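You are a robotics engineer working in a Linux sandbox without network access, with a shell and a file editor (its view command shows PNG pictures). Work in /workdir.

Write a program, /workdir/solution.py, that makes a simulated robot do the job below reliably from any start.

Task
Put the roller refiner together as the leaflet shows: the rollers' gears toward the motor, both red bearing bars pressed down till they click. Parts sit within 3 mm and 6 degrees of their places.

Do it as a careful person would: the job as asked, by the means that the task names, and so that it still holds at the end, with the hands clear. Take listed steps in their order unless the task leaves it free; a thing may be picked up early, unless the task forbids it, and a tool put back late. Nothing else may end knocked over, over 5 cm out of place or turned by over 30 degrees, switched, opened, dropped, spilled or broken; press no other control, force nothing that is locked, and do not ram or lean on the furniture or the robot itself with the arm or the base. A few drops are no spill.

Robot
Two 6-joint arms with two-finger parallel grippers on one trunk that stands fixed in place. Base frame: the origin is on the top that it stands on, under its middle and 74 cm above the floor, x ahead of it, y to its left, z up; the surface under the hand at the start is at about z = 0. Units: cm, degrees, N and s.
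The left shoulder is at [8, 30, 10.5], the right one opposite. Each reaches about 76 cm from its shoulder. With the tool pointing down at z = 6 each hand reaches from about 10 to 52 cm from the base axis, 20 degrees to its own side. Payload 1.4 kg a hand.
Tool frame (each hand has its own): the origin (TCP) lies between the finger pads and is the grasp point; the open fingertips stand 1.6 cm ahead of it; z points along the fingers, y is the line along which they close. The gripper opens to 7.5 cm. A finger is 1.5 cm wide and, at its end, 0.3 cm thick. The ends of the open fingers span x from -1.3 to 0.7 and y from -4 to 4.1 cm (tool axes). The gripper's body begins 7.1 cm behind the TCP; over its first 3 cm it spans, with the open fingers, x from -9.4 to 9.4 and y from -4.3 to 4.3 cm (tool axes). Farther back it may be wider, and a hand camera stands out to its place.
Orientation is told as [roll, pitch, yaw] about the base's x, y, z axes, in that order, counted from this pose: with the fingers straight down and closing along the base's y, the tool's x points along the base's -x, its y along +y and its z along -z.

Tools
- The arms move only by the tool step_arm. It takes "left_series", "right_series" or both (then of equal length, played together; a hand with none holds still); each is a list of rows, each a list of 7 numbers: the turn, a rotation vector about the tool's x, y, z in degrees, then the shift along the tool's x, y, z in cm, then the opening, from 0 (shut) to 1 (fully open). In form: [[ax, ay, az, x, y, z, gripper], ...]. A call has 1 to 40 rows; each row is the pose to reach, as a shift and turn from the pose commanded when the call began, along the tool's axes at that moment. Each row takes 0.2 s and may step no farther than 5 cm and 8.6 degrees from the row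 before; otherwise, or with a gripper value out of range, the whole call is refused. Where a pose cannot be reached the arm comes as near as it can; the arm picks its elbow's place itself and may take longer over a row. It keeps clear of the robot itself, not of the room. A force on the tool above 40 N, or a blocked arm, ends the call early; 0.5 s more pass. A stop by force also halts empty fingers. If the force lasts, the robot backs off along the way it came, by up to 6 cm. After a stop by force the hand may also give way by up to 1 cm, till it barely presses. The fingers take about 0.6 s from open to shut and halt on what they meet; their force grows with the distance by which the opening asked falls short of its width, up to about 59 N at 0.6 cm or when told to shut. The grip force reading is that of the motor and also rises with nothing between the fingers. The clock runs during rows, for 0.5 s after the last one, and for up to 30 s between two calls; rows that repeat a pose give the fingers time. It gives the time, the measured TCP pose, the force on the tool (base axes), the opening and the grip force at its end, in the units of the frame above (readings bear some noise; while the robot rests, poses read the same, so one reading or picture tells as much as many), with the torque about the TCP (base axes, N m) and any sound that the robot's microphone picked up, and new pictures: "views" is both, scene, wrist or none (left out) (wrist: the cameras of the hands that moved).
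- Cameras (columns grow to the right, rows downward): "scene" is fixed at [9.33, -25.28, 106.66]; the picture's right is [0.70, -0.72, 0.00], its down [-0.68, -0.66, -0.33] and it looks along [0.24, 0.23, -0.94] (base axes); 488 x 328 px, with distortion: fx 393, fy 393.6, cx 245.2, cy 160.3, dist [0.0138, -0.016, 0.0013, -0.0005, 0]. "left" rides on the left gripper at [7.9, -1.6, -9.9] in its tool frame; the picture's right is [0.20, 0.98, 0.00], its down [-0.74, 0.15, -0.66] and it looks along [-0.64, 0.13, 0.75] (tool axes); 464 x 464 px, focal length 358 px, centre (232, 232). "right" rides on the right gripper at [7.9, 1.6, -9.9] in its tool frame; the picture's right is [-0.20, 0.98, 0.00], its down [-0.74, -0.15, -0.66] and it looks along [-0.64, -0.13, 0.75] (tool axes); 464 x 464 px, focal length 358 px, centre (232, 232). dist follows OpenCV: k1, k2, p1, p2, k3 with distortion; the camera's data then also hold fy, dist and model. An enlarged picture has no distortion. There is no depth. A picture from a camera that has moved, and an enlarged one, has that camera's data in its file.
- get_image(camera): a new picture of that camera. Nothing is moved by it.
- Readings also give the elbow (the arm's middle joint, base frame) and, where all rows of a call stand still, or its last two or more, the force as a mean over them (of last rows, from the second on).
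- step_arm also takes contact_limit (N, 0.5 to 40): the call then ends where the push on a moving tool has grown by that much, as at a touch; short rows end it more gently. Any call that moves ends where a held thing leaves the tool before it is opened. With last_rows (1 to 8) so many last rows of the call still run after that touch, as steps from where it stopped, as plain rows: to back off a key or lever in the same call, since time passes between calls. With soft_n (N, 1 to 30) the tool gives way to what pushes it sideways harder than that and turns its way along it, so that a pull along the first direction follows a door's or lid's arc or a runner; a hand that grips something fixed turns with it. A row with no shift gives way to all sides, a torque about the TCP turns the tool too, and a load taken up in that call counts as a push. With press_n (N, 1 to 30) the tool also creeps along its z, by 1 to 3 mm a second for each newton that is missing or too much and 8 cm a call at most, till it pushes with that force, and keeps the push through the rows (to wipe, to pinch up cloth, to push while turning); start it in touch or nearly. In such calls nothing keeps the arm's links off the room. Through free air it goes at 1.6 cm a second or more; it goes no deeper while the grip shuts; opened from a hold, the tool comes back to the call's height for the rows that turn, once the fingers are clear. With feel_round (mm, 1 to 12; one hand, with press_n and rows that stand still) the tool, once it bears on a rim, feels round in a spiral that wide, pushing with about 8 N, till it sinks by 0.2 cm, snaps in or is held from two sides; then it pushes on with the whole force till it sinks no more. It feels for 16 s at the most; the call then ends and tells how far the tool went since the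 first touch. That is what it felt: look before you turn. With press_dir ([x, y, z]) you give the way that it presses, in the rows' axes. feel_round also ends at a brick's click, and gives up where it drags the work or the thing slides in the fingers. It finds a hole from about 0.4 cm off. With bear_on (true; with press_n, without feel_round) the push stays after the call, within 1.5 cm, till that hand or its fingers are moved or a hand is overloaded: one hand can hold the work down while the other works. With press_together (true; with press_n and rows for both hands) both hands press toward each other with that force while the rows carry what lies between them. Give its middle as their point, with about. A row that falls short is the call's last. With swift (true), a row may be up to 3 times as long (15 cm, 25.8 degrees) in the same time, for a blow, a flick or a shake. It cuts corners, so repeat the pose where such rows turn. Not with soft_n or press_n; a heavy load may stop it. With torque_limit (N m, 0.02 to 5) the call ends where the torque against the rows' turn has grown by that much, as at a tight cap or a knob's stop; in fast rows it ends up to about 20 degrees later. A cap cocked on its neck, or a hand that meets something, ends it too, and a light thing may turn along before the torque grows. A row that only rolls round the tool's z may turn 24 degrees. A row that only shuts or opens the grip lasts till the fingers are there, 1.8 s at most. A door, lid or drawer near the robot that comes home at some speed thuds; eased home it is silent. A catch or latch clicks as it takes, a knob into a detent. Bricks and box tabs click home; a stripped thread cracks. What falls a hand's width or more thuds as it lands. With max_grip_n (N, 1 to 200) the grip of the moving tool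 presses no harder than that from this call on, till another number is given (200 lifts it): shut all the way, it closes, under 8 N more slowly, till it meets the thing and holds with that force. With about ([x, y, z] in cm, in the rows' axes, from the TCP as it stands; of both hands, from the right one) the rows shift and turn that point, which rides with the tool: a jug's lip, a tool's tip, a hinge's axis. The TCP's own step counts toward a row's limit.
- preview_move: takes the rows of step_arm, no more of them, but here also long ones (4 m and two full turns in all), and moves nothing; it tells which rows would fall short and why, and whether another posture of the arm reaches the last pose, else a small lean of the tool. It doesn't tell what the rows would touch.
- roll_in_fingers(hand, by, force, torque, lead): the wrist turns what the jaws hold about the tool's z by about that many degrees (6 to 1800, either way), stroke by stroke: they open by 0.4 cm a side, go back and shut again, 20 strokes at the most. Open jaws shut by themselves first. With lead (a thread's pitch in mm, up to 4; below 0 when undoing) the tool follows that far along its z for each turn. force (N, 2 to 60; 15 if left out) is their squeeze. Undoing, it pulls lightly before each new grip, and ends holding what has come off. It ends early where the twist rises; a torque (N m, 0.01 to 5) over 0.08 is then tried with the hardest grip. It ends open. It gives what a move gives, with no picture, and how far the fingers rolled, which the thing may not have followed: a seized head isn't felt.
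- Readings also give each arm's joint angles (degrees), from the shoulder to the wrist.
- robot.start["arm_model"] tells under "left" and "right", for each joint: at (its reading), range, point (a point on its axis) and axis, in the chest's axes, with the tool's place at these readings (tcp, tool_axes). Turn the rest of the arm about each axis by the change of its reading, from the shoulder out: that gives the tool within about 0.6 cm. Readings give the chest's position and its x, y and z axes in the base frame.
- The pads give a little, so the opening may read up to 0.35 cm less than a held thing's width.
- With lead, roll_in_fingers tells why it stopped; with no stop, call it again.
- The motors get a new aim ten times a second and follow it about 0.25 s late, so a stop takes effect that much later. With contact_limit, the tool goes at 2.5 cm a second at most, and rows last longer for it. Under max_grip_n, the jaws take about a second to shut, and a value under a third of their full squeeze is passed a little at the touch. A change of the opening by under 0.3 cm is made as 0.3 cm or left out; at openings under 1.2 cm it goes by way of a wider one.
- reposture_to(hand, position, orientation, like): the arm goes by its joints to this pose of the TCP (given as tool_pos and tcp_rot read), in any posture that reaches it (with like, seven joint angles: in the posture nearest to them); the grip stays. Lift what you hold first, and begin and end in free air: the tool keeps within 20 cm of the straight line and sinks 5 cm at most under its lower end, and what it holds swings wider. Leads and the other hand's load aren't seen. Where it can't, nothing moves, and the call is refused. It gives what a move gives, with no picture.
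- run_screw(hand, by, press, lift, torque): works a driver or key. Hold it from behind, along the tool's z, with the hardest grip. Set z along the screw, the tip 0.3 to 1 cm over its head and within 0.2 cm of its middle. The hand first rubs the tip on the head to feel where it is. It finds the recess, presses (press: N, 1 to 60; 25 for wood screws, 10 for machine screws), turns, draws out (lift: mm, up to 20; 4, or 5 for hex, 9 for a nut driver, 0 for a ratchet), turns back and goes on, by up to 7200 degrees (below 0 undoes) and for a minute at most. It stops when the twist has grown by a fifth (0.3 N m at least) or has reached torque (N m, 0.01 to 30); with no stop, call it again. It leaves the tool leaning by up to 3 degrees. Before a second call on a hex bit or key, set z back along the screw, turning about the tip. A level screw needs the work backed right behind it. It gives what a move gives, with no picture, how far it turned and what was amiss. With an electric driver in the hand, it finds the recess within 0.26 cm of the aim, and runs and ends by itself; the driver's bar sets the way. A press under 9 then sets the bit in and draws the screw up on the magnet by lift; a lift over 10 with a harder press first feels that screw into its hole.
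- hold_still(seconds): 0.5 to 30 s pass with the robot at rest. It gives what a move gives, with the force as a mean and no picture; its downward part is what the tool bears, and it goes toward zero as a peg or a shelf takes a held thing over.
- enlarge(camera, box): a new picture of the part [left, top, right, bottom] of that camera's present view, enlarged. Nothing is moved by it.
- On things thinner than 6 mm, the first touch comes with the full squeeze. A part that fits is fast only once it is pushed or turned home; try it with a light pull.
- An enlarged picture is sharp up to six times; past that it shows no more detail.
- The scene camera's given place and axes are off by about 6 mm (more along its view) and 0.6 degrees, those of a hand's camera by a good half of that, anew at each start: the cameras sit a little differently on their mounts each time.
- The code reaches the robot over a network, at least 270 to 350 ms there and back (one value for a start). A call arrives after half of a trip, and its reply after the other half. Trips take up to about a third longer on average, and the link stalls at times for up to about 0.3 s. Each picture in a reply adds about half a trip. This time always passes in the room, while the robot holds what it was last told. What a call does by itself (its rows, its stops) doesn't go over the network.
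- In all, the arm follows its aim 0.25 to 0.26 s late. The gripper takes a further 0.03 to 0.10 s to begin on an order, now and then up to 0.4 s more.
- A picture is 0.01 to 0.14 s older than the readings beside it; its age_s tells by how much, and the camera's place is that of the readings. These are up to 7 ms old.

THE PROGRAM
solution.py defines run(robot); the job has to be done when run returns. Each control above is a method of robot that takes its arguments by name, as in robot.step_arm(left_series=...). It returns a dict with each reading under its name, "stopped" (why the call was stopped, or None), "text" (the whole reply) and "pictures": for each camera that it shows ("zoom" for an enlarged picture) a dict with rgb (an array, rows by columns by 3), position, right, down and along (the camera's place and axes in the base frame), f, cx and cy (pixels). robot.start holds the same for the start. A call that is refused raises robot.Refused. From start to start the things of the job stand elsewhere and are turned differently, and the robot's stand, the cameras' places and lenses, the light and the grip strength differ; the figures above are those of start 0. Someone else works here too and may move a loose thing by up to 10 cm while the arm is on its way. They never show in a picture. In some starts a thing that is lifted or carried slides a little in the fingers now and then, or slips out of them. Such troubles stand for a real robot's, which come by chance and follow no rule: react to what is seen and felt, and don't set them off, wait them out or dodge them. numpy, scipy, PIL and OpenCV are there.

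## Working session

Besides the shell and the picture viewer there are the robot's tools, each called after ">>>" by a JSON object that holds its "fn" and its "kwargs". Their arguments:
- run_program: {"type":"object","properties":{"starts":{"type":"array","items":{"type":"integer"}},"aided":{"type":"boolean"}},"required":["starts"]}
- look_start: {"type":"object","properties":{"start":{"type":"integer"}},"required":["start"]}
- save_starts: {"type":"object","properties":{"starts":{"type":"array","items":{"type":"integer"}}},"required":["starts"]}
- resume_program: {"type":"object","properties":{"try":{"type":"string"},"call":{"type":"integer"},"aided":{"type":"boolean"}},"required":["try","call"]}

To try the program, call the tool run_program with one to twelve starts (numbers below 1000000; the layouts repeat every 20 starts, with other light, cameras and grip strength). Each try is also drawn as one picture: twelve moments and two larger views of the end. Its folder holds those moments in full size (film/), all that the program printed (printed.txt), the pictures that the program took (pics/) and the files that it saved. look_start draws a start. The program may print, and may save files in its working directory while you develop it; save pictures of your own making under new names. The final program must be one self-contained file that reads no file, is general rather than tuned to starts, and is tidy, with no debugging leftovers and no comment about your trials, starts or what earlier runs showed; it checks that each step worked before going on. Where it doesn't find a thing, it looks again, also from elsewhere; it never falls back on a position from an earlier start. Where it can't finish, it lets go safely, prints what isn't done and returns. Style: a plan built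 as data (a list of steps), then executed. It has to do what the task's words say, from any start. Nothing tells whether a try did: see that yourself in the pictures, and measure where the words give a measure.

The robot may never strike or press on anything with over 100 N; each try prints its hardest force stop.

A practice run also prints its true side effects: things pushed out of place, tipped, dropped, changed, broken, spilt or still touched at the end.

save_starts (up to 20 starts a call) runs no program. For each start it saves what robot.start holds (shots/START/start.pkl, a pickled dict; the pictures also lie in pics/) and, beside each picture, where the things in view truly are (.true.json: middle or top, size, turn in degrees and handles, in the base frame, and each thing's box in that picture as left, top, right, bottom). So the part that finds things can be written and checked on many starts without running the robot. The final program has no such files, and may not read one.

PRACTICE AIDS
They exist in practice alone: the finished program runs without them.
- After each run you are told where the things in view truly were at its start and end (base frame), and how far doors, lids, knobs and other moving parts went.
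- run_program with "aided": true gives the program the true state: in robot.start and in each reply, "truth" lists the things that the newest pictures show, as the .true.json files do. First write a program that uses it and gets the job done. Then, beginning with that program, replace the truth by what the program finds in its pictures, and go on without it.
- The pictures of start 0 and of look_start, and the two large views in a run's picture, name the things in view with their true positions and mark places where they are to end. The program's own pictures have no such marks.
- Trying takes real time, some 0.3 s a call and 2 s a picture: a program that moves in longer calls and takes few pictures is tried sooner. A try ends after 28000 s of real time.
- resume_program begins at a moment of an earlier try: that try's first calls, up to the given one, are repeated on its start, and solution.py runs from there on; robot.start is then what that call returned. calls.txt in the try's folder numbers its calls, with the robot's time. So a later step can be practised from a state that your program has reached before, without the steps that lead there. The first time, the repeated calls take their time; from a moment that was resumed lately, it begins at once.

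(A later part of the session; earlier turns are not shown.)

```bash
cd /workdir && cat dev/src/00_*.py dev/src/10_geometry.py dev/src/20_models.py 2>/dev/null
```

```text
"""Puts the roller refiner together with two arms and their hand cameras.

Every part has a model of convex solids. Parts are found by fitting the models'
edges to the pictures, and each grasp and each insertion is steered by what the
hand's own camera sees. Lengths are in cm and angles in degrees; a pose is a
4 x 4 matrix.
"""
import collections
import copy
import functools
import itertools
from dataclasses import dataclass

import cv2
import numpy as np
from scipy.optimize import least_squares
from scipy.sparse.csgraph import dijkstra
from scipy.spatial import ConvexHull
from scipy.spatial.distance import cdist
from scipy.spatial.transform import Rotation

X, Y, Z = 0, 1, 2
norm = np.linalg.norm


class Setback(Exception):
    """Something didn't go as planned; the step may be tried again."""


class NoWay(Setback):
    """An arm finds no free way to a posture."""


# ---------------------------------------------------------------- geometry

def unit(v):
    return v / (norm(v, axis=-1, keepdims=True) + 1e-12)


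def pose(R=np.eye(3), p=(0, 0, 0)):
    R, p = np.asarray(R), np.asarray(p)
    T = np.zeros(np.broadcast_shapes(R.shape[:-2], p.shape[:-1]) + (4, 4))
    T[..., :3, :3], T[..., :3, 3], T[..., 3, 3] = R, p, 1
    return T


def shift(x=0.0, y=0.0, z=0.0):
    return pose(p=np.stack(np.broadcast_arrays(x, y, z), axis=-1))


def spin(axis, degrees):
    angle = np.radians(degrees)
    T = np.zeros(np.shape(angle) + (4, 4))
    i, j = (axis + 1) % 3, (axis + 2) % 3
    T[..., axis, axis] = T[..., 3, 3] = 1
    T[..., i, i] = T[..., j, j] = np.cos(angle)
    T[..., j, i], T[..., i, j] = np.sin(angle), -np.sin(angle)
    return T


def inv(T):
    R = np.swapaxes(T[..., :3, :3], -1, -2)
    return pose(R, -(R @ T[..., :3, 3:])[..., 0])


def carry(T, points):
    """Points (n x 3) of a frame, as seen from outside it."""
    return np.asarray(points) @ np.swapaxes(T[..., :3, :3], -1, -2) + T[..., None, :3, 3]


def turn(vector):
    return Rotation.from_rotvec(vector, degrees=True).as_matrix()


def turn_of(T):
    return Rotation.from_matrix(T[..., :3, :3]).as_rotvec(degrees=True)


def nudge(T, step, centre):
    """T, turned by step[:3] about a centre and shifted by step[3:]."""
    R = turn(step[:3])
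    return pose(R, centre - R @ centre + step[3:]) @ T


def apart(A, B, point=(0, 0, 0)):
    """Distance (at a point of the frame) and angle between two poses."""
    distance = norm(carry(A, [point]) - carry(B, [point]), axis=-1)[..., 0]
    return distance, norm(turn_of(inv(A) @ B), axis=-1)


def between(A, B, fractions):
    fractions = np.asarray(fractions, float)[:, None]
    return pose(A[:3, :3] @ turn(fractions * turn_of(inv(A) @ B)),
                A[:3, 3] + fractions * (B[:3, 3] - A[:3, 3]))


def box(x, y, z):
    return np.array(list(itertools.product(x, y, z)), float)


def prism(axis, span, outline):
    return np.array([np.insert(np.array(p, float), axis, s) for s in span for p in outline])


def circle(centre, radius, sides):
    angle = (np.arange(sides) + 0.5) * 2 * np.pi / sides
    radius *= (1 + 1 / np.cos(np.pi / sides)) / 2
    return centre + radius * np.c_[np.cos(angle), np.sin(angle)]


def lathe(axis, centre, profile, sides):
    return np.vstack([prism(axis, [s], circle(centre, r, sides)) for s, r in profile])


def rounded(x, y, radius, steps=4, inset=0.0):
    """Outline of a rectangle with round corners."""
    gap, outline = inset + radius, []
    for k, (i, j) in enumerate([(1, 1), (0, 1), (0, 0), (1, 0)]):
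        angle = (k + np.linspace(0, 1, steps)) * np.pi / 2
        centre = (x[i] + gap * (1 - 2 * i), y[j] + gap * (1 - 2 * j))
        outline += list(centre + radius * np.c_[np.cos(angle), np.sin(angle)])
    return outline


class Shape:
    """A union of convex solids, with sample points along the edges that can show.

    solids: (corners, paint); marks: (outline, normal, paint), drawn on a face.
    """

    def __init__(self, solids, marks=(), gap=0.2):
        self.solids = [corners for corners, _ in solids]
        planes, edges = [], []
        for corners, paint in solids:
            hull = ConvexHull(corners)
            eq = hull.equations
            face = np.argmax(np.abs(eq[:, None] - eq[None]).sum(2) < 1e-4, axis=1)
            planes.append(eq[np.unique(face)])
            for f, neighbours in enumerate(hull.neighbors):
                for k, g in enumerate(neighbours):
                    if f < g and face[f] != face[g]:
                        a, b = corners[np.delete(hull.simplices[f], k)]
                        edges.append((a, b, eq[f, :3], eq[g, :3], paint, False))
        for outline, normal, paint in marks:
            edges += [(a, b, normal, normal, paint, True)
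                      for a, b in zip(outline, np.roll(outline, 1, axis=0))]
        self.planes = np.vstack(planes).astype(np.float32)
        self.first = np.cumsum([0] + [len(p) for p in planes[:-1]])
        self.corners = np.vstack(self.solids)
        self.middle = (self.corners.min(0) + self.corners.max(0)) / 2
        self.half = np.ptp(self.corners, axis=0) / 2
        self.radius = norm(self.corners - self.middle, axis=1).max()
        self._sample(*map(np.array, zip(*edges)), gap)

    def _sample(self, a, b, n1, n2, paint, mark, gap):
        length = norm(b - a, axis=1)
        count = np.maximum(np.round(length / gap), 1).astype(int)
        edge = np.repeat(np.arange(len(a)), count)
        t = (np.arange(len(edge)) - (np.cumsum(count) - count)[edge] + 0.5) / count[edge]
        a, b, n1, n2, paint, mark = (v[edge] for v in (a, b, n1, n2, paint, mark))
        points, along = a + (b - a) * t[:, None], unit(b - a)
        # An edge that is flush with another solid, or buried in it, doesn't show.
        side, flat = np.cross(along, n1), (n1 * n2).sum(1) > 0.8
        buried = sum(self.distance(points + 0.03 * (np.cos(w) * n1 + np.sin(w) * side)) < 0
                     for w in (np.arange(12) + 0.5) * np.pi / 6)
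        bare = (self.distance(points + 0.02 * n1) > 0) & (self.distance(points + 0.02 * n2) > 0)
        keep = mark | np.where(buried == 6, bare & flat, buried < 11)
        self.points, self.along, self.n1, self.n2 = points[keep], along[keep], n1[keep], n2[keep]
        self.paint, self.sharp, self.hollow = paint[keep], (mark | ~flat)[keep], (buried > 6)[keep]
        self.length = (length / count)[edge][keep]

    def spaced(self, gap):
        """Edge points, thinned out to about one in each cube of that size."""
        return self.points[np.unique(np.round(self.points / gap), axis=0, return_index=True)[1]]

    def distance(self, points, within=np.inf):
        """How far points lie outside at least (below 0: inside); rough beyond `within`."""
        result = (np.abs(points - self.middle) - self.half).max(-1)
        near = result < within
        if near.any():
            d = points[near].astype(np.float32) @ self.planes[:, :3].T + self.planes[:, 3]
            result[near] = np.maximum.reduceat(d, self.first, axis=1).min(1)
        return result

    def hides(self, eye, points, grow=-0.004):
        """Which points the shape, grown by a margin, hides from an eye."""
        length, ray, centre = norm(points - eye, axis=1), unit(points - eye), self.middle - eye
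        near = centre @ centre - (ray @ centre) ** 2 < (self.radius + grow) ** 2
        hidden = np.zeros(len(points), bool)
        if near.any():
            rate = ray[near].astype(np.float32) @ self.planes[:, :3].T
            rate[rate == 0] = 1e-9
            t = (grow - self.planes[:, :3] @ eye - self.planes[:, 3]).astype(np.float32) / rate
            enter = np.maximum.reduceat(np.where(rate < 0, t, 0), self.first, axis=1)
            leave = np.minimum.reduceat(np.where(rate > 0, t, 1e9), self.first, axis=1)
            hidden[near] = ((enter < leave) & (enter < length[near, None] - 0.06)).any(1)
        return hidden

    def edges_seen(self, eye, most):
        """The edge points that show from an eye, which are on a rim, and the length for each."""
        front1 = ((eye - self.points) * self.n1).sum(1) > 0
        front2 = ((eye - self.points) * self.n2).sum(1) > 0
        rim = (front1 != front2) & ~self.hollow
        k = np.flatnonzero(rim | (self.hollow & (front1 | front2)) | (self.sharp & front1 & front2))
        stride = 1 + len(k) // most
        k = k[::stride][~self.hides(eye, self.points[k[::stride]])]
        return k, rim[k], stride * self.length[k]


def clearance(first, second, within=1.0):
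    """The least gap between two lists of (shape, pose), up to `within`."""
    gap = within
    for (a, A), (b, B) in itertools.product(first, second):
        T = inv(B) @ A
        if b.distance(carry(T, [a.middle]), 0)[0] < a.radius + within:
            gap = min(gap, b.distance(carry(T, a.points), gap).min(),
                      a.distance(carry(inv(T), b.points), gap).min())
    return gap


# ------------------------------------------------------------------ models

WALL_X, WALL_TOP, SLOT_PITCH, PIN_TOP = 4.4, 8.0, 4.1, 10.6
BOARD_TOP, LEAFLET_LEAN = 0.9, 27


def refiner_shape():
    """Origin under the middle roller on the board's top, x toward the motor."""
    px, py = (-5.96, 12.2), (-11.28, 10.04)
    solids = [(np.vstack([prism(Z, (0.68, 1.15), rounded(px, py, 0.35)),
                          prism(Z, (0.53, 1.3), rounded(px, py, 0.2, inset=0.15))]), "cream")]
    solids += [(lathe(Z, foot, [(0, 0.95), (0.53, 0.95)], 12), "black")
               for foot in itertools.product((-5.17, 11.41), (-10.49, 9.25))]
    for x in (-WALL_X, WALL_X):
        span = (x - 0.39, x + 0.39)
        solids += [(box(span, (-6.8, 6.8), (1.3, 5.05)), "cream"),
                   (box(span, (-10.2, -6.8), (1.3, 4.58)), "cream")]
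        for a, b in ((-6.8, -4.71), (-3.49, -0.61), (0.61, 3.49), (4.71, 6.8)):
            solids.append((prism(X, span, [(a, 5.05), (b, 5.05), (b, 7.7), (b - 0.29, WALL_TOP),
                                           (a + 0.29, WALL_TOP), (a, 7.7)]), "cream"))
        for y, foot, top in ((SLOT_PITCH / 2, WALL_TOP, PIN_TOP), (-9.2, 4.58, 6.4)):
            solids.append((lathe(Z, (x, y), [(foot, 0.245), (top - 0.3, 0.245), (top, 0.1)], 12),
                           "steel"))
    solids += [(box((-2, 2), (y - 0.24, y + 0.24), (1.3, 2)), "cream") for y in (-9.2, 9.2)]
    motor = [prism(Z, (2.28 - 0.9 * np.sin(a), 6.93 + 0.9 * np.sin(a)),
                   rounded((6.6, 11.81), (-6.23, 6.23), 0.9 * np.cos(a) + 0.01,
                           inset=0.9 * (1 - np.cos(a)))) for a in np.radians([0, 30, 60, 90])]
    solids += [(np.vstack(motor), "cream"),
               (lathe(Z, (9.2, -4), [(7.83, 0.67), (8.25, 0.67)], 20), "green"),
               (lathe(X, (0, 2.56), [(5, 0.84), (6.6, 0.84)], 20), "brass")]
    marks = [(prism(Z, [7.84], [(7.8, y - 0.15), (10.6, y - 0.15), (10.6, y + 0.15),
                                (7.8, y + 0.15)]), (0, 0, 1), "black")
             for y in -0.95 + 0.8 * np.arange(7)]
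    marks.append((prism(X, [-4.81], [(-4.49, 1.92), (4.49, 1.92), (4.49, 4.45), (-4.49, 4.45)]),
                  (-1, 0, 0), "navy"))
    return Shape(solids, marks)


def board_shape():
    """The kit's board with its stands, rails and posts, in the refiner's frame."""
    solids = [(box((-11.7, 16.3), (-39, 37), (-BOARD_TOP, 0)), "green")]
    for x, y, side in itertools.product((2.95, 11.75), (17.5, 24.5, 31.5), (-1, 1)):
        solids.append((prism(X, (x - 0.4, x + 0.4), [(y, 0), (y + 1.4 * side, 0), (y, 2.3),
                             (y + 1.4 * side, 3.5), (y + side, 3.5)]), "grey"))
    solids += [(box((x + 0.42 * side, x + 0.9 * side), (-31.2, -20.2), (0, 1)), "grey")
               for x in (-2.7, -7.7) for side in (-1, 1)]
    solids += [(lathe(Z, (x, -32.5), [(0, 0.5), (1.85, 0.5), (2.9, 0.2)], 8), "black")
               for x in (3.9, 12.7)]
    return Shape(solids, gap=0.4)


def pan_shape():
    outer = rounded((-8.5, 8.5), (-3.67, 3.67), 0.36, 3)
    inner = rounded((-8.5, 8.5), (-3.67, 3.67), 0.26, 3, inset=0.1)
    walls = [(prism(Z, (0, 1.6), [outer[k - 1], outer[k], inner[k], inner[k - 1]]), "steel")
             for k in range(len(outer))]
    return Shape([(prism(Z, (0, 0.06), inner), "steel")] + walls)


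def roller_shape():
    """Along x, with the gear toward +x."""
    return Shape([(lathe(X, (0, 0), [(-3.8, 1.9), (-3.7, 2), (3.7, 2), (3.8, 1.9)], 40), "steel"),
                  (lathe(X, (0, 0), [(-5.73, 0.55), (5.07, 0.55)], 20), "steel"),
                  (lathe(X, (0, 0), [(5.07, 2.07), (5.86, 2.07)], 40), "brass")])


def bar_shape():
    """Along x, with the origin on the underside and the tongues toward -z."""
    solids = [(box((-6.8, 6.8), (-0.6, 0.6), (0, 1.1)), "red")]
    solids += [(np.vstack([box((x - 0.55, x + 0.55), (-0.38, 0.38), (0, -1.55)),
                           box((x - 0.4, x + 0.4), (-0.38, 0.38), (-1.8,))]), "red")
               for x in (-SLOT_PITCH, 0, SLOT_PITCH)]
    marks = [(prism(Z, [z], circle((x, 0), 0.35, 12)), (0, 0, up), "red")
             for x in (-SLOT_PITCH / 2, SLOT_PITCH / 2) for z, up in ((0, -1), (1.1, 1))]
    return Shape(solids, marks, gap=0.12)


def ears(low, high, paint):
    """The two bored ears of the hopper or the chute: solids and marks."""
    places = [(0, -WALL_X), (0, WALL_X)]
    return ([(lathe(Z, p, [(low, 0.65), (high, 0.65)], 20), paint) for p in places],
            [(prism(Z, [z], circle(p, 0.3, 12)), (0, 0, up), paint)
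             for p in places for z, up in ((low, -1), (high, 1))])


def hopper_shape():
    solids, marks = ears(1.35, 2.28, "blue")
    end = [(-2.7, 4.2), (2.7, 4.2), (2.7, 2.62), (1.41, 0.05), (-1.41, 0.05), (-2.7, 2.62)]
    for s in (-1, 1):
        slope = [(2.7 * s, 2.62), (2.4 * s, 2.62), (1.11 * s, 0.05), (1.41 * s, 0.05)]
        solids += [(corners, "blue") for corners in (
            prism(Y, (3.5 * s, 3.2 * s), end), prism(Y, (-3.5, 3.5), slope),
            box((2.7 * s, 2.4 * s), (-3.5, 3.5), (2.62, 4.2)),
            box((-0.39, 0.39), (3.5 * s, 4.05 * s), (1.44, 2.28)))]
    return Shape(solids, marks, gap=0.15)


def chute_shape():
    """Origin between the ears' undersides; it slopes down toward +x."""
    solids, marks = ears(0, 1.2, "steel")
    side = [(-2.18, 0.85), (-2.18, 2.71), (0.99, 2.72), (3.39, 0.44), (3.39, -1.34)]
    solids.append((prism(Y, (-3.55, 3.55), [(-2.9, 1.37), (3.39, -1.13), (3.39, -1.34),
                                            (-2.84, 1.2)]), "steel"))
    solids += [(prism(Y, (3.55 * s, 3.75 * s), side), "steel") for s in (-1, 1)]
    return Shape(solids, marks, gap=0.15)


def finger_shape(side):
    """The finger on that side of the tool's y, with its pad at y = 0."""
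    sections = [box((back, front), (side * inner, side * outer), (z,))
                for z, front, back, inner, outer in (
                    (TIP, 0.57, -0.59, 0, 0.27), (-1.16, 0.58, -2.91, 0.06, 0.74),
                    (-3.62, 0.62, -5.22, 0.24, 1.75), (-4.95, 0.56, -7.62, 0.41, 2.36),
                    (-5.25, 0.56, -9.26, 0.41, 2.36), (-6.24, 0.38, -9.26, 0.47, 2.51))]
    return Shape([(np.vstack(pair), "black") for pair in zip(sections, sections[1:])])


def palm_shape():
    """The gripper behind its fingers, with the camera of either hand."""
    return Shape([(box((-9.4, 0.5), (-4.5, 4.5), (-6.2, -8.5)), "black"),
                  (lathe(Z, (-4.4, 0), [(-8.5, 2.9), (-18, 2.9)], 12), "black"),
                  (box((-9.8, -7), (-1.5, 1.5), (-8.5, -11)), "black")], gap=0.5)


TIP, PAD, FULL_OPENING = 1.55, 0.5, 7.5
FINGERS = {side: finger_shape(side) for side in (-1, 1)}
PALM = palm_shape()
CAMERA = Shape([(box((6.6, 10.2), (-3.2, 3.2), (-8.9, -12.4)), "black"),
                (box((-2, 7), (-1.8, 1.8), (-10, -12.4)), "black")], gap=0.5)


def hand(tool, opening):
    """The (shape, pose) list of a hand; the fingers come first."""
    return ([(FINGERS[side], tool @ shift(y=side * opening / 2)) for side in (-1, 1)]
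            + [(PALM, tool), (CAMERA, tool)])
```

```bash
cd /workdir && cat dev/src/30_arm.py
```

```text
# -------------------------------------------------------------------- arms

DOWN = np.diag([-1.0, 1, -1])
LOW = np.array([-145, -55, 25, -87, -75, -117.0])
HIGH = np.array([145, 110, 160, 87, 75, 117.0])
HOME = np.array([0, 24.4, 75.9, 79.7, 0, 0])
FRICTION = np.array([0.25, 0.33, 0.42, 0.35, 0.35, 0.28])
UPPER_ARM, FOREARM, WRIST, HAND = 26.4, (-6, 24.5), 7.405, (4.4, 0, 16.635)
LINKS = [(Z, (0, 0, 0)), (Y, (2, 0, 0)), (Y, (0, 0, UPPER_ARM)),
         (Y, (FOREARM[0], 0, FOREARM[1])), (X, (0, 0, WRIST)), (Z, (0, 0, 0))]

# Balls that cover an arm: (frame, centre, radius). Frame 6 is the tool's; the
# finger's balls ride on the pad.
BALLS = ([(1, (0, 0, z), 5) for z in (7, 13.5, 20, 26.4)]
         + [(2, (-6, 0, z), 4.5) for z in (4, 11, 18, 24.5)]
         + [(3, (0, 0, 4), 4), (3, (-6, 0, WRIST), 4.7), (5, (0, 0, 1), 3.5), (5, (0, 0, 5.5), 3.5)]
         + [(6, (x, y, -7.6), 2.9) for x in (-6.8, -2) for y in (-2.4, 2.4)]
         + [(6, (-8.5, 0, -9.5), 2.3), (6, (0, 0, -11.3), 1.8), (6, (3.7, 0, -11), 2.2)]
         + [(6, (8.4, y, -10.5), 2.2) for y in (-1.7, 1.7)])
FINGER_BALLS = [((0, 0.15, 0.8), 0.9), ((-1, 0.4, -1.2), 1.8), ((-1.2, 0.9, -4), 2),
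                ((-3.8, 0.9, -4), 2), ((-1, 1.4, -6), 2), ((-4.4, 1.4, -6), 2), ((-7.8, 1.4, -6), 2)]


def frames(q):
    """The frames of the six links and the tool, from the arm's first axis."""
    T, result = np.eye(4), []
    for k, (axis, offset) in enumerate(LINKS):
        T = T @ shift(*offset) @ spin(axis, q[..., k])
        result.append(T)
    return np.stack(result + [T @ shift(*HAND)], axis=-3)


def joints(T):
    """The joint angles for tool poses; NaN where the arm is too short."""
    wrist = carry(T, [np.negative(HAND)])[..., 0, :]
    q1 = np.degrees(np.arctan2(wrist[..., Y], wrist[..., X]))
    local = spin(Z, -q1) @ T
    q5 = np.degrees(np.arcsin(np.clip(-local[..., Y, Z], -1, 1)))
    pitch = np.arctan2(local[..., X, Z], local[..., Z, Z]) % (2 * np.pi)
    rest = spin(X, -q5) @ spin(Y, -np.degrees(pitch)) @ local
    q6 = np.degrees(np.arctan2(rest[..., Y, X], rest[..., X, X]))
    out = np.hypot(wrist[..., X], wrist[..., Y]) - 2 - WRIST * np.sin(pitch)
    up = wrist[..., Z] - WRIST * np.cos(pitch)
    lower = np.hypot(*FOREARM)
    cosine = (out ** 2 + up ** 2 - UPPER_ARM ** 2 - lower ** 2) / (2 * UPPER_ARM * lower)
    bend = np.arccos(np.where(np.abs(cosine) <= 1, cosine, np.nan))
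    q2 = np.degrees(np.arctan2(out, up)
                    - np.arctan2(lower * np.sin(bend), UPPER_ARM + lower * np.cos(bend)))
    q3 = np.degrees(bend - np.arctan2(*FOREARM))
    return np.stack([q1, q2, q3, np.degrees(pitch) - q2 - q3, q5, q6], axis=-1)


def slack(q):
    """Degrees to the nearest joint limit, or to postures in which the arm would flip over."""
    wrist = frames(q)[..., 4, :3, 3]
    radius = wrist[..., X] * np.cos(np.radians(q[..., 0])) + wrist[..., Y] * np.sin(np.radians(q[..., 0]))
    return np.nan_to_num(np.minimum(np.minimum(q - LOW, HIGH - q).min(-1), 3 * (radius - 10)), nan=-99)


def camera_pose(picture):
    axes = np.c_[picture["right"], picture["down"], picture["along"]]
    return pose(Rotation.from_matrix(axes).as_matrix(), picture["position"])


class Arm:
    """One arm. Joint angles are as the motors read them; poses are as they truly are."""

    def __init__(self, robot, name):
        self.robot, self.name = robot, name
        self.side = 1 if name == "left" else -1
        self.base = shift(6, 30 * self.side, 10.5)
        self.set_errors(np.zeros(6), np.zeros(3))
        self.load, self.hold, self.jaws, self.heard = None, None, FULL_OPENING, ""
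        self.lag, self.way_out = np.array([-FRICTION, FRICTION]), None
        self.take(robot.start)
        self.aim = self.read
        self.told_mount = inv(self.read) @ camera_pose(robot.start["pictures"][name])
        self.mount = self.told_mount

    def set_errors(self, offset, rest):
        """Joint offsets. The readings hide what they do to the tool's place at home, but for a rest."""
        self.offset = offset
        self.base_error = rest + (frames(HOME) - frames(HOME + offset))[-1, :3, 3]

    def take(self, reply):
        R = Rotation.from_euler("xyz", reply[self.name + "_tcp_rot"], degrees=True).as_matrix()
        self.read = pose(R @ DOWN, reply[self.name + "_tool_pos"])
        self.opening = reply[self.name + "_opening"]
        self.force = np.array(reply[self.name + "_wrist_force"])

    @property
    def q(self):
        return joints(inv(self.base) @ self.read)

    def frames(self, q):
        return shift(*self.base_error) @ self.base @ frames(q + self.offset)

    def tool(self, q=None):
        return self.frames(self.q if q is None else q)[..., -1, :, :]

    def solve(self, T):
        return joints(inv(shift(*self.base_error) @ self.base) @ T) - self.offset

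    def balls(self, q, opening=None):
        """Centres (for each posture) and radii of balls that cover the arm and its load."""
        half = (self.opening if opening is None else opening) / 2
        balls = BALLS + [(6, (x, side * (y + half), z), r)
                         for (x, y, z), r in FINGER_BALLS for side in (-1, 1)]
        if self.load:
            balls += [(6, p, 0.7) for p in carry(inv(self.hold.tool), self.load.kind.shape.spaced(1.5))]
        index, centres, radii = map(np.array, zip(*balls))
        T = self.frames(q)[..., index, :, :]
        return (T[..., :3, :3] @ centres[..., None])[..., 0] + T[..., :3, 3], radii

    def resync(self, q):
        """Gives the arm an absolute aim, so that the rows count from a known pose."""
        self.aim = self.base @ frames(q)[-1]
        angles = Rotation.from_matrix(self.aim[:3, :3] @ DOWN).as_euler("xyz", degrees=True)
        self.take(self.robot.reposture_to(hand=self.name, position=self.aim[:3, 3].tolist(),
                                          orientation=angles.tolist()))

    def follow(self, postures, **options):
        """Commands one posture for each row; raises Setback where the arm was stopped."""
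        self.send(self.base @ frames(np.asarray(postures))[:, -1], **options)

    def send(self, aims, **options):
        before = np.concatenate([[self.aim], aims[:-1]])
        counts = np.int32(np.max(np.array(apart(before, aims)) / [[4.8], [8.4]], axis=0)) + 1
        aims = np.concatenate([between(A, B, np.arange(1, n + 1) / n) for A, B, n in zip(before, aims, counts)])
        for first in range(0, len(aims), 40):
            steps = inv(self.aim) @ aims[first:first + 40]
            rows = np.c_[turn_of(steps), steps[:, :3, 3], np.full(len(steps), self.jaws / FULL_OPENING)]
            reply = self.robot.step_arm(views="none", **{self.name + "_series": rows.tolist()}, **options)
            self.take(reply)
            self.heard = reply["text"]
            self.aim = self.read if reply["stopped"] else self.aim @ steps[-1]
            if reply["stopped"]:
                raise Setback(f"the {self.name} arm was stopped: {reply['stopped']}")

    def sweep(self, waypoints, speed=3.0):
        """Goes through postures on straight lines in joint space, easing in and out."""
        waypoints = np.vstack([joints(inv(self.base) @ self.aim), waypoints])
        dense = np.vstack([np.linspace(a, b, 60) for a, b in zip(waypoints, waypoints[1:])])
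        tools = frames(dense)[:, -1]
        distance, angle = apart(tools[:-1], tools[1:])
        travelled = np.r_[0, np.cumsum(np.maximum(distance, angle / 2.2))]
        marks = [0.0]
        while marks[-1] < travelled[-1]:
            marks.append(marks[-1] + min(speed, 0.7 + 0.6 * min(marks[-1], travelled[-1] - marks[-1])))
        self.follow(np.stack([np.interp(marks[1:] or marks, travelled, q) for q in dense.T], axis=1))

    def approach(self, T, step=0.6):
        """Goes straight to a pose, leading each joint by as much as it last lagged that way."""
        distance, angle = apart(self.tool(), T)
        count = int(max(distance, angle / 3) / step) + 1
        path = self.solve(between(self.tool(), T, np.linspace(0, 1, count + 1)))
        if slack(path).min() < -2:
            raise Setback(f"the {self.name} arm doesn't reach there")
        ways, each = np.int32(np.diff(path, axis=0) > 0), np.arange(6)
        commands = path[1:] + self.lag[ways, each]
        self.follow(np.vstack([commands, commands[-1:]]))
        self.lag[ways[-1], each] = np.clip(commands[-1] - self.q, -1.2, 1.2)

    def settle(self, T, tolerance=0.05, step=0.6):
        """Brings the tool to a pose in free air."""
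        for _ in range(5):
            distance, angle = apart(self.tool(), T)
            if distance < tolerance and angle < 5 * tolerance:
                return
            self.approach(T, step)
        if apart(self.tool(), T)[0] > 0.4 + tolerance:
            raise Setback(f"the {self.name} arm falls short")

    def withdraw(self):
        """Leaves a tight place by the way that was noted on going in."""
        if self.way_out is not None:
            self.approach(self.way_out, 0.8)
            self.way_out = None

    def set_jaws(self, opening):
        self.jaws = float(np.clip(opening, 0, FULL_OPENING))
        self.send(np.array([self.aim] * 3))

    def solids(self):
        """The (shape, pose) list of the hand and its load."""
        load = [(self.load.kind.shape, self.tool() @ inv(self.hold.tool))] if self.load else []
        return hand(self.tool(), self.opening) + load
```

```bash
cd /workdir && cat dev/src/40_vision.py dev/src/50_calibration.py
```

```text
# ------------------------------------------------------------------ vision

IMAGE, FOCAL, LAST_ROW = 464, 358.0, 380
BRIGHT_PAINTS = ("red", "blue", "brass")


def hidden_by(solids, eye, points, grow=-0.004):
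    hidden = np.zeros(len(points), bool)
    for shape, T in solids:
        back = inv(T)
        hidden |= shape.hides(carry(back, [eye])[0], carry(back, points), grow)
    return hidden


def sample(image, pixels):
    return cv2.remap(image, np.ascontiguousarray(pixels, np.float32), None, cv2.INTER_LINEAR)


def slopes(image, blur):
    """Gradients with doubled angles, so that those of the colours add up."""
    image = cv2.GaussianBlur(image, (0, 0), blur)
    gx, gy = (cv2.Sobel(image, cv2.CV_32F, *order, scale=blur / 8) for order in ((1, 0), (0, 1)))
    return np.dstack([(gx * gx - gy * gy).sum(2), 2 * (gx * gy).sum(2)])


def free_pixels(mount, opening):
    """A picture that is 1 where the hand doesn't hide the room from its own camera."""
    free = np.ones((IMAGE, IMAGE), np.float32)
    free[LAST_ROW:] = 0
    for shape, T in hand(inv(mount), opening)[:2]:
        for corners in shape.solids:
            local = carry(T, corners)
            pixels = np.int32(local[:, :2] / local[:, 2:] * FOCAL + IMAGE / 2)
            cv2.fillConvexPoly(free, cv2.convexHull(pixels), 0)
    return cv2.erode(free, np.ones((9, 9)), borderValue=0)


@dataclass
class Outline:
    """Points on the edges of a model, as a picture should show them."""
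    points: np.ndarray
    pixels: np.ndarray
    normals: np.ndarray
    weight: np.ndarray
    paint: np.ndarray
    rim: np.ndarray

    def __getitem__(self, which):
        return Outline(*(value[which] for value in vars(self).values()))


class View:
    """A picture from a hand's camera, with the posture in which it was taken."""

    def __init__(self, arm, picture):
        self.arm, self.opening, self.rgb = arm, arm.opening, picture["rgb"]
        self.q = joints(inv(arm.base) @ camera_pose(picture) @ inv(arm.told_mount))
        self.focal, self.centre = picture["f"], np.array([picture["cx"], picture["cy"]]) - 0.5
        self.log = np.log(self.rgb.astype(np.float32) + 20)
        self.cache = {}
        self.update()

    def update(self):
        """Places the camera by the arm's present calibration."""
        tool = self.arm.tool(self.q)
        self.camera, self.fingers = tool @ self.arm.mount, hand(tool, self.opening)[:2]
        self.free = free_pixels(self.arm.mount, self.opening)

    def paint(self, name):
        """For each pixel, how surely it has that paint."""
        if name not in self.cache:
            r, g, b = np.moveaxis(np.log(cv2.GaussianBlur(np.float32(self.rgb), (0, 0), 0.8) + 6), 2, 0)
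            if name == "steel":
                # Steel is only a little cooler than the table; the fingers are a neutral grey.
                grey = np.median((b - r)[200:LAST_ROW][self.free[200:LAST_ROW] == 0])
                pale = (np.abs(r - g) < 0.17) & (b - g < 0.25) & (g > 4.2)
                table = np.median(np.r_[(b - r)[pale & (self.free > 0)], grey])
                excess = np.where(pale, 3 * (b - r - np.clip(table, grey - 0.08, grey - 0.03) - 0.045), -1)
            else:
                excess = {"red": r - g - 0.5, "blue": np.minimum(b - g - 0.22, b - r - 0.35),
                          "green": np.minimum(g - r - 0.15, g - b + 0.05),
                          "brass": np.minimum(np.minimum(g - b - 0.38, r - g + 0.05), g - r + 0.65)}[name]
            self.cache[name] = np.float32(np.clip(0.5 + 5 * excess, 0, 1))
        return self.cache[name]

    def bears_out(self, outline, pixels):
        """How well the colours near some pixels (points x any x 2) suit the outline's paints."""
        suits = np.ones(pixels.shape[:2])
        for name in set(outline.paint) & set(BRIGHT_PAINTS):
            own = outline.paint == name
            suits[own] = sample(self.near_paint(name), pixels[own])
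        return suits

    def near_paint(self, name):
        if ("near", name) not in self.cache:
            self.cache["near", name] = cv2.dilate(self.paint(name), np.ones((7, 7)))
        return self.cache["near", name]

    def pixels(self, points):
        local = (points - self.camera[:3, 3]) @ self.camera[:3, :3]
        return self.centre + self.focal * local[..., :2] / np.maximum(local[..., 2:], 0.01)

    def rays(self, pixels):
        local = np.insert((pixels - self.centre) / self.focal, 2, 1, axis=-1)
        return unit(local @ self.camera[:3, :3].T)

    def shows(self, points, others=()):
        pixels = self.pixels(points)
        shown = ((pixels > 3) & (pixels < (IMAGE - 4, LAST_ROW))).all(1)
        shown[shown] = ~hidden_by(self.fingers + list(others), self.camera[:3, 3], points[shown])
        return shown

    def outline(self, shape, T, others=(), most=900):
        eye = self.camera[:3, 3]
        k, rim, length = shape.edges_seen(carry(inv(T), [eye])[0], most)
        points = carry(T, shape.points[k])
        pixels = self.pixels(points)
        along = (self.pixels(points + 0.01 * shape.along[k] @ T[:3, :3].T) - pixels) / 0.01
        weight = length * norm(along, axis=1)
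        outline = Outline(points, pixels, unit(along[:, ::-1] * (-1, 1)), weight, shape.paint[k], rim)
        return outline[self.shows(points, others)]

    def edges_near(self, outline, reach, blur):
        """Offsets and strengths of the picture's best edges across each point of an outline."""
        if blur not in self.cache:
            self.cache[blur] = slopes(self.log, blur)
        step, (nx, ny) = 0.7 * blur, outline.normals.T[..., None]
        offsets = np.arange(-int(reach / step) - 2, int(reach / step) + 3) * step
        line = outline.pixels[:, None] + offsets[:, None] * outline.normals[:, None]
        aside = 2 * blur * np.stack([-ny, nx], axis=-1)
        slope = sum(sample(self.cache[blur], line + k * aside) for k in (-1, 0, 1)) / 3
        slope = np.sqrt(np.maximum(slope[..., 0] * (nx * nx - ny * ny) + slope[..., 1] * 2 * nx * ny, 0))
        a, b, c = slope[:, :-2], slope[:, 1:-1], slope[:, 2:]
        peak = np.where((b > a) & (b >= c), b, 0)
        at = offsets[1:-1] + step * np.clip(0.5 * (a - c) / np.minimum(a - 2 * b + c, -1e-9), -0.5, 0.5)
        strength = peak ** 2 / (peak ** 2 + 0.02 ** 2) * (0.6 + 0.4 * peak / (peak + 0.15))
        strength *= 0.1 + 0.9 * self.bears_out(outline, line[:, 1:-1])
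        best = np.argsort(-strength * np.exp(-0.5 * (at / reach) ** 2), axis=1)[:, :4]
        return np.take_along_axis(at, best, 1), np.take_along_axis(strength, best, 1)

    def rates(self, outline, centre):
        """How far each point moves across its edge as the model turns about a centre or shifts."""
        local = (outline.points - self.camera[:3, 3]) @ self.camera[:3, :3]
        inward = -(outline.normals * local[:, :2]).sum(1) / local[:, 2]
        rate = (self.focal / local[:, 2:] * np.c_[outline.normals, inward]) @ self.camera[:3, :3].T
        return np.c_[np.radians(np.cross(outline.points - centre, rate)), rate]

    def edge_maps(self):
        """At half size: for 12 directions, how much more of an edge there is than nearby; the paints."""
        if "maps" not in self.cache:
            slope = slopes(cv2.resize(self.log, None, fx=0.5, fy=0.5, interpolation=cv2.INTER_AREA), 0.7)
            maps = []
            for angle in np.arange(12) * np.pi / 6:
                edge = np.maximum(2 * slope @ np.float32([np.cos(angle), np.sin(angle)]) - norm(slope, axis=2), 0)
                edge = cv2.GaussianBlur(edge / (edge + 0.03 ** 2), (0, 0), 1)
                maps.append(edge - 0.7 * cv2.blur(edge, (21, 21)))
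            maps += [0.3 * (self.near_paint(name)[::2, ::2] - 1) for name in BRIGHT_PAINTS]
            self.cache["maps"] = np.array(maps)
        return self.cache["maps"]

    def search(self, shape, poses, reach, others=()):
        """Slides each pose over the picture by up to `reach` pixels; the best come first."""
        half, found = int(reach / 2), []
        maps = np.pad(self.edge_maps(), ((0, 0), (half, half), (half, half)))
        windows = np.lib.stride_tricks.sliding_window_view(maps, (2 * half + 1,) * 2, axis=(1, 2))
        for T in poses:
            outline = self.outline(shape, T, others, 300)
            if len(outline.weight) < 10:
                continue
            direction = np.round(np.arctan2(*outline.normals.T[::-1]) * 12 / np.pi).astype(int) % 12
            column, row = np.round(outline.pixels.T / 2 - 0.25).astype(int)
            gains = windows[direction, row, column]
            for k, name in enumerate(BRIGHT_PAINTS):
                own = outline.paint == name
                gains[own] += windows[12 + k, row[own], column[own]]
            scores = np.tensordot(outline.weight.astype(np.float32), gains, 1)
            best = np.array(np.unravel_index(scores.argmax(), scores.shape))[::-1]
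            middle = outline.pixels.mean(0)
            swing = np.degrees(np.cross(*self.rays(np.array([middle, middle + 2 * (best - half)]))))
            moved = nudge(T, np.r_[swing, 0, 0, 0], self.camera[:3, 3])
            found.append((scores.max() / np.sqrt(outline.weight.sum()), moved))
        return sorted(found, key=lambda entry: -entry[0])


def mosaic(views, image_of, points):
    """The mean of the views' images at a grid of points, and how many views show each."""
    total = count = 0
    for view in views:
        pixels = view.pixels(points)
        free = sample(view.free, pixels)
        total, count = total + free * sample(image_of(view), pixels), count + free
    return total / (count + 1e-6), count


def grid(x, y, step, height):
    xs, ys = np.meshgrid(np.arange(*x, step), np.arange(*y, step), indexing="ij")
    return np.dstack([xs, ys, np.full(xs.shape, height)])


def match(at, strength, expected, sigma):
    """Where each point's edge most likely is, and how surely there is one."""
    likely = strength * np.exp(-0.5 * ((at - expected[:, None]) / sigma) ** 2)
    total = likely.sum(1)
    return (likely * at).sum(1) / (total + 1e-9), total / (total + 0.25)


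@dataclass
class Fit:
    """A pose, how much of its outline the pictures bear out, and that outline's pixels."""
    pose: np.ndarray
    score: float = 0.0
    length: float = 0.0
    information: np.ndarray = None

    @property
    def worth(self):
        return (self.score - 0.1) * np.sqrt(self.length) if self.length > 150 else -np.inf


def leeway(angles, shifts, frame=np.eye(4)):
    """How far a pose may be off, about and along the axes of a frame."""
    return np.kron(np.eye(2), frame[:3, :3]) * np.r_[np.broadcast_to(angles, 3), np.broadcast_to(shifts, 3)]


def track(views, shape, T, freedom, others=(), reach=8, outline=View.outline):
    """Fits a model's edges to the pictures, from a pose that is a few pixels off.

    Where there are several pictures, each may slip a little against the others.
    """
    start, centre, x = T, carry(T, [shape.middle])[0], np.zeros(6 + 2 * len(views))
    slips = np.eye(2 * len(views)).reshape(len(views), 2, -1) * 1.5 * (len(views) > 1)
    for reach in np.geomspace(reach, 2, int(np.log2(reach)) + 1):
        blur, rows = 0.8 if reach < 6 else 1.5, []
        for view, slip in zip(views, slips):
            seen = outline(view, shape, T, others)
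            if len(seen.weight) > 5:
                seen.pixels += slip @ x[6:]
                rates = view.rates(seen, carry(T, [shape.middle])[0]) @ freedom
                rows.append((*view.edges_near(seen, reach + 4, blur), seen.weight,
                             np.c_[rates, seen.normals @ slip]))
        if not rows:
            return Fit(start)
        (at, strength, weight, rates), last = map(np.concatenate, zip(*rows)), x
        for sigma in np.geomspace(0.6 * reach, max(0.2 * reach, 0.7), 8):
            goal, sure = match(at, strength, rates @ (x - last), sigma)
            weighted = rates.T * weight * sure / (30 * sigma ** 2)
            x = np.linalg.solve(weighted @ rates + np.eye(len(x)), weighted @ (goal + rates @ last))
        T = nudge(start, freedom @ x[:6], centre)
    found = [match(at, strength, rates @ (x - last) + aside, 0.7)[1] for aside in (0, -3.5, 3.5)]
    score = weight @ (found[0] - (found[1] + found[2]) / 2) / weight.sum()
    return Fit(T, score, weight.sum(), weighted @ rates)


def sight(view, shape, guesses, reach, freedom, others=()):
    """A shape as one picture shows it, from guesses that are up to `reach` pixels off."""
    found = [T for _, T in view.search(shape, guesses, reach, others)[:2]]
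    return max((track([view], shape, T, freedom, others, 16) for T in [guesses[0]] + found),
               key=lambda fit: fit.worth)


# ------------------------------------------------------------- calibration

REFINER, BOARD = refiner_shape(), board_shape()


def calibrate_mount(arm, views):
    """Only the fingers stay sharp in the mean of many pictures; they show how the camera sits."""
    def rims(view, shape, T, others):
        outline = view.outline(shape, T, others, 3000)
        return outline[outline.rim & (carry(inv(T), outline.points)[:, Z] > -5.8)]

    mean = copy.copy(views[0])
    mean.log, mean.cache, mean.fingers = np.mean([view.log for view in views], axis=0), {}, []
    fingers = Shape([(corners + (0, side * mean.opening / 2, 0), "black")
                     for side in FINGERS for corners in FINGERS[side].solids], gap=0.08)
    fit = track([mean], fingers, arm.tool(mean.q), leeway(0.4, 0.3), reach=16, outline=rims)
    if fit.score < 0.4:
        raise Setback(f"the {arm.name} camera doesn't show its fingers")
    arm.mount = inv(fit.pose) @ mean.camera


def find_board(views):
    """Roughly where the refiner stands: it is the bare patch in the middle of the green board."""
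    points = grid((-10, 80), (-80, 60), 1, BOARD_TOP)
    green, count = mosaic(views, lambda view: view.paint("green"), points)
    green = np.pad((green - 0.5) * np.minimum(count, 1), 45)
    best, near = (-np.inf, None), grid((-45, 46), (-45, 46), 1, 0)
    for yaw in np.arange(-90, 90, 2):
        x, y = np.abs(np.moveaxis(near @ spin(Z, yaw)[:3, :2], 2, 0))
        pattern = np.select([(x < 9) & (y < 10), (x < 14) & (y < 38), (x < 19) & (y < 43)], [-1, 1, -1])
        scores = cv2.matchTemplate(green, pattern.astype(np.float32), cv2.TM_CCORR)
        if scores.max() > best[0]:
            best = scores.max(), shift(*points[np.unravel_index(scores.argmax(), scores.shape)]) @ spin(Z, yaw)
    if best[0] < 400:
        raise Setback("the green board isn't in sight")
    return [best[1] @ spin(Z, yaw) @ shift(*-BOARD.middle[:2]) for yaw in (0, 180)]


def sight_refiner(view, T, reach, others=()):
    turns = np.array([0, -4, 4, -8, 8][:1 + 2 * (reach // 30)])
    return sight(view, REFINER, T @ spin(Z, turns), reach, leeway(3, 1), others)


def calibrate(arms, sightings, refiner):
    """Finds the joints' offsets that make all views agree; gives the refiner's pose."""
    def apply(x):
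        for arm, own in zip(arms, x[3:].reshape(2, 9)):
            arm.set_errors(own[:6], own[6:])
        return shift(x[0], x[1]) @ refiner @ spin(Z, x[2])

    def misfit(x):
        T, errors = apply(x), []
        for view, seen in sightings:
            error = inv(T) @ view.arm.tool(view.q) @ view.arm.mount @ seen
            errors += [turn_of(error) / 0.3, (carry(error, [REFINER.middle])[0] - REFINER.middle) / 0.12]
        return np.concatenate(errors + [x[3:] / np.tile([0.5, 0.3, 0.8, 3, 2, 2.5, 0.2, 0.2, 0.15], 2)])

    return apply(least_squares(misfit, np.zeros(21), loss="soft_l1").x)


def find_leaflet(views, refiner):
    """The middle of the leaflet's foot, or None: only on its own plane do the views of its print agree."""
    face = carry(spin(Y, LEAFLET_LEAN - 90), grid((0, 30), (-36, 36), 0.6, 0))
    prints, best, found = [], 300, None
    for view in views:
        grey = view.log.mean(2)
        detail = cv2.GaussianBlur(grey, (0, 0), 3) - cv2.GaussianBlur(grey, (0, 0), 9)
        prints.append((view, np.tanh(10 * detail) * cv2.erode(view.free, np.ones((21, 21)))))
    for x, yaw in itertools.product(np.arange(16, 30, 0.6), np.arange(-12, 13, 2)):
        foot = refiner @ shift(x=x) @ spin(Z, yaw)
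        seen = np.array([sample(image, view.pixels(carry(foot, face))) for view, image in prints])
        agreement = (seen.sum(0) ** 2 - (seen ** 2).sum(0)) / (np.count_nonzero(seen, axis=0) + 1)
        windows = np.convolve(agreement.sum(0), np.ones(70), "same")
        if windows.max() > best:
            best, found = windows.max(), foot @ shift(y=face[0, windows.argmax(), Y])
    return found
```

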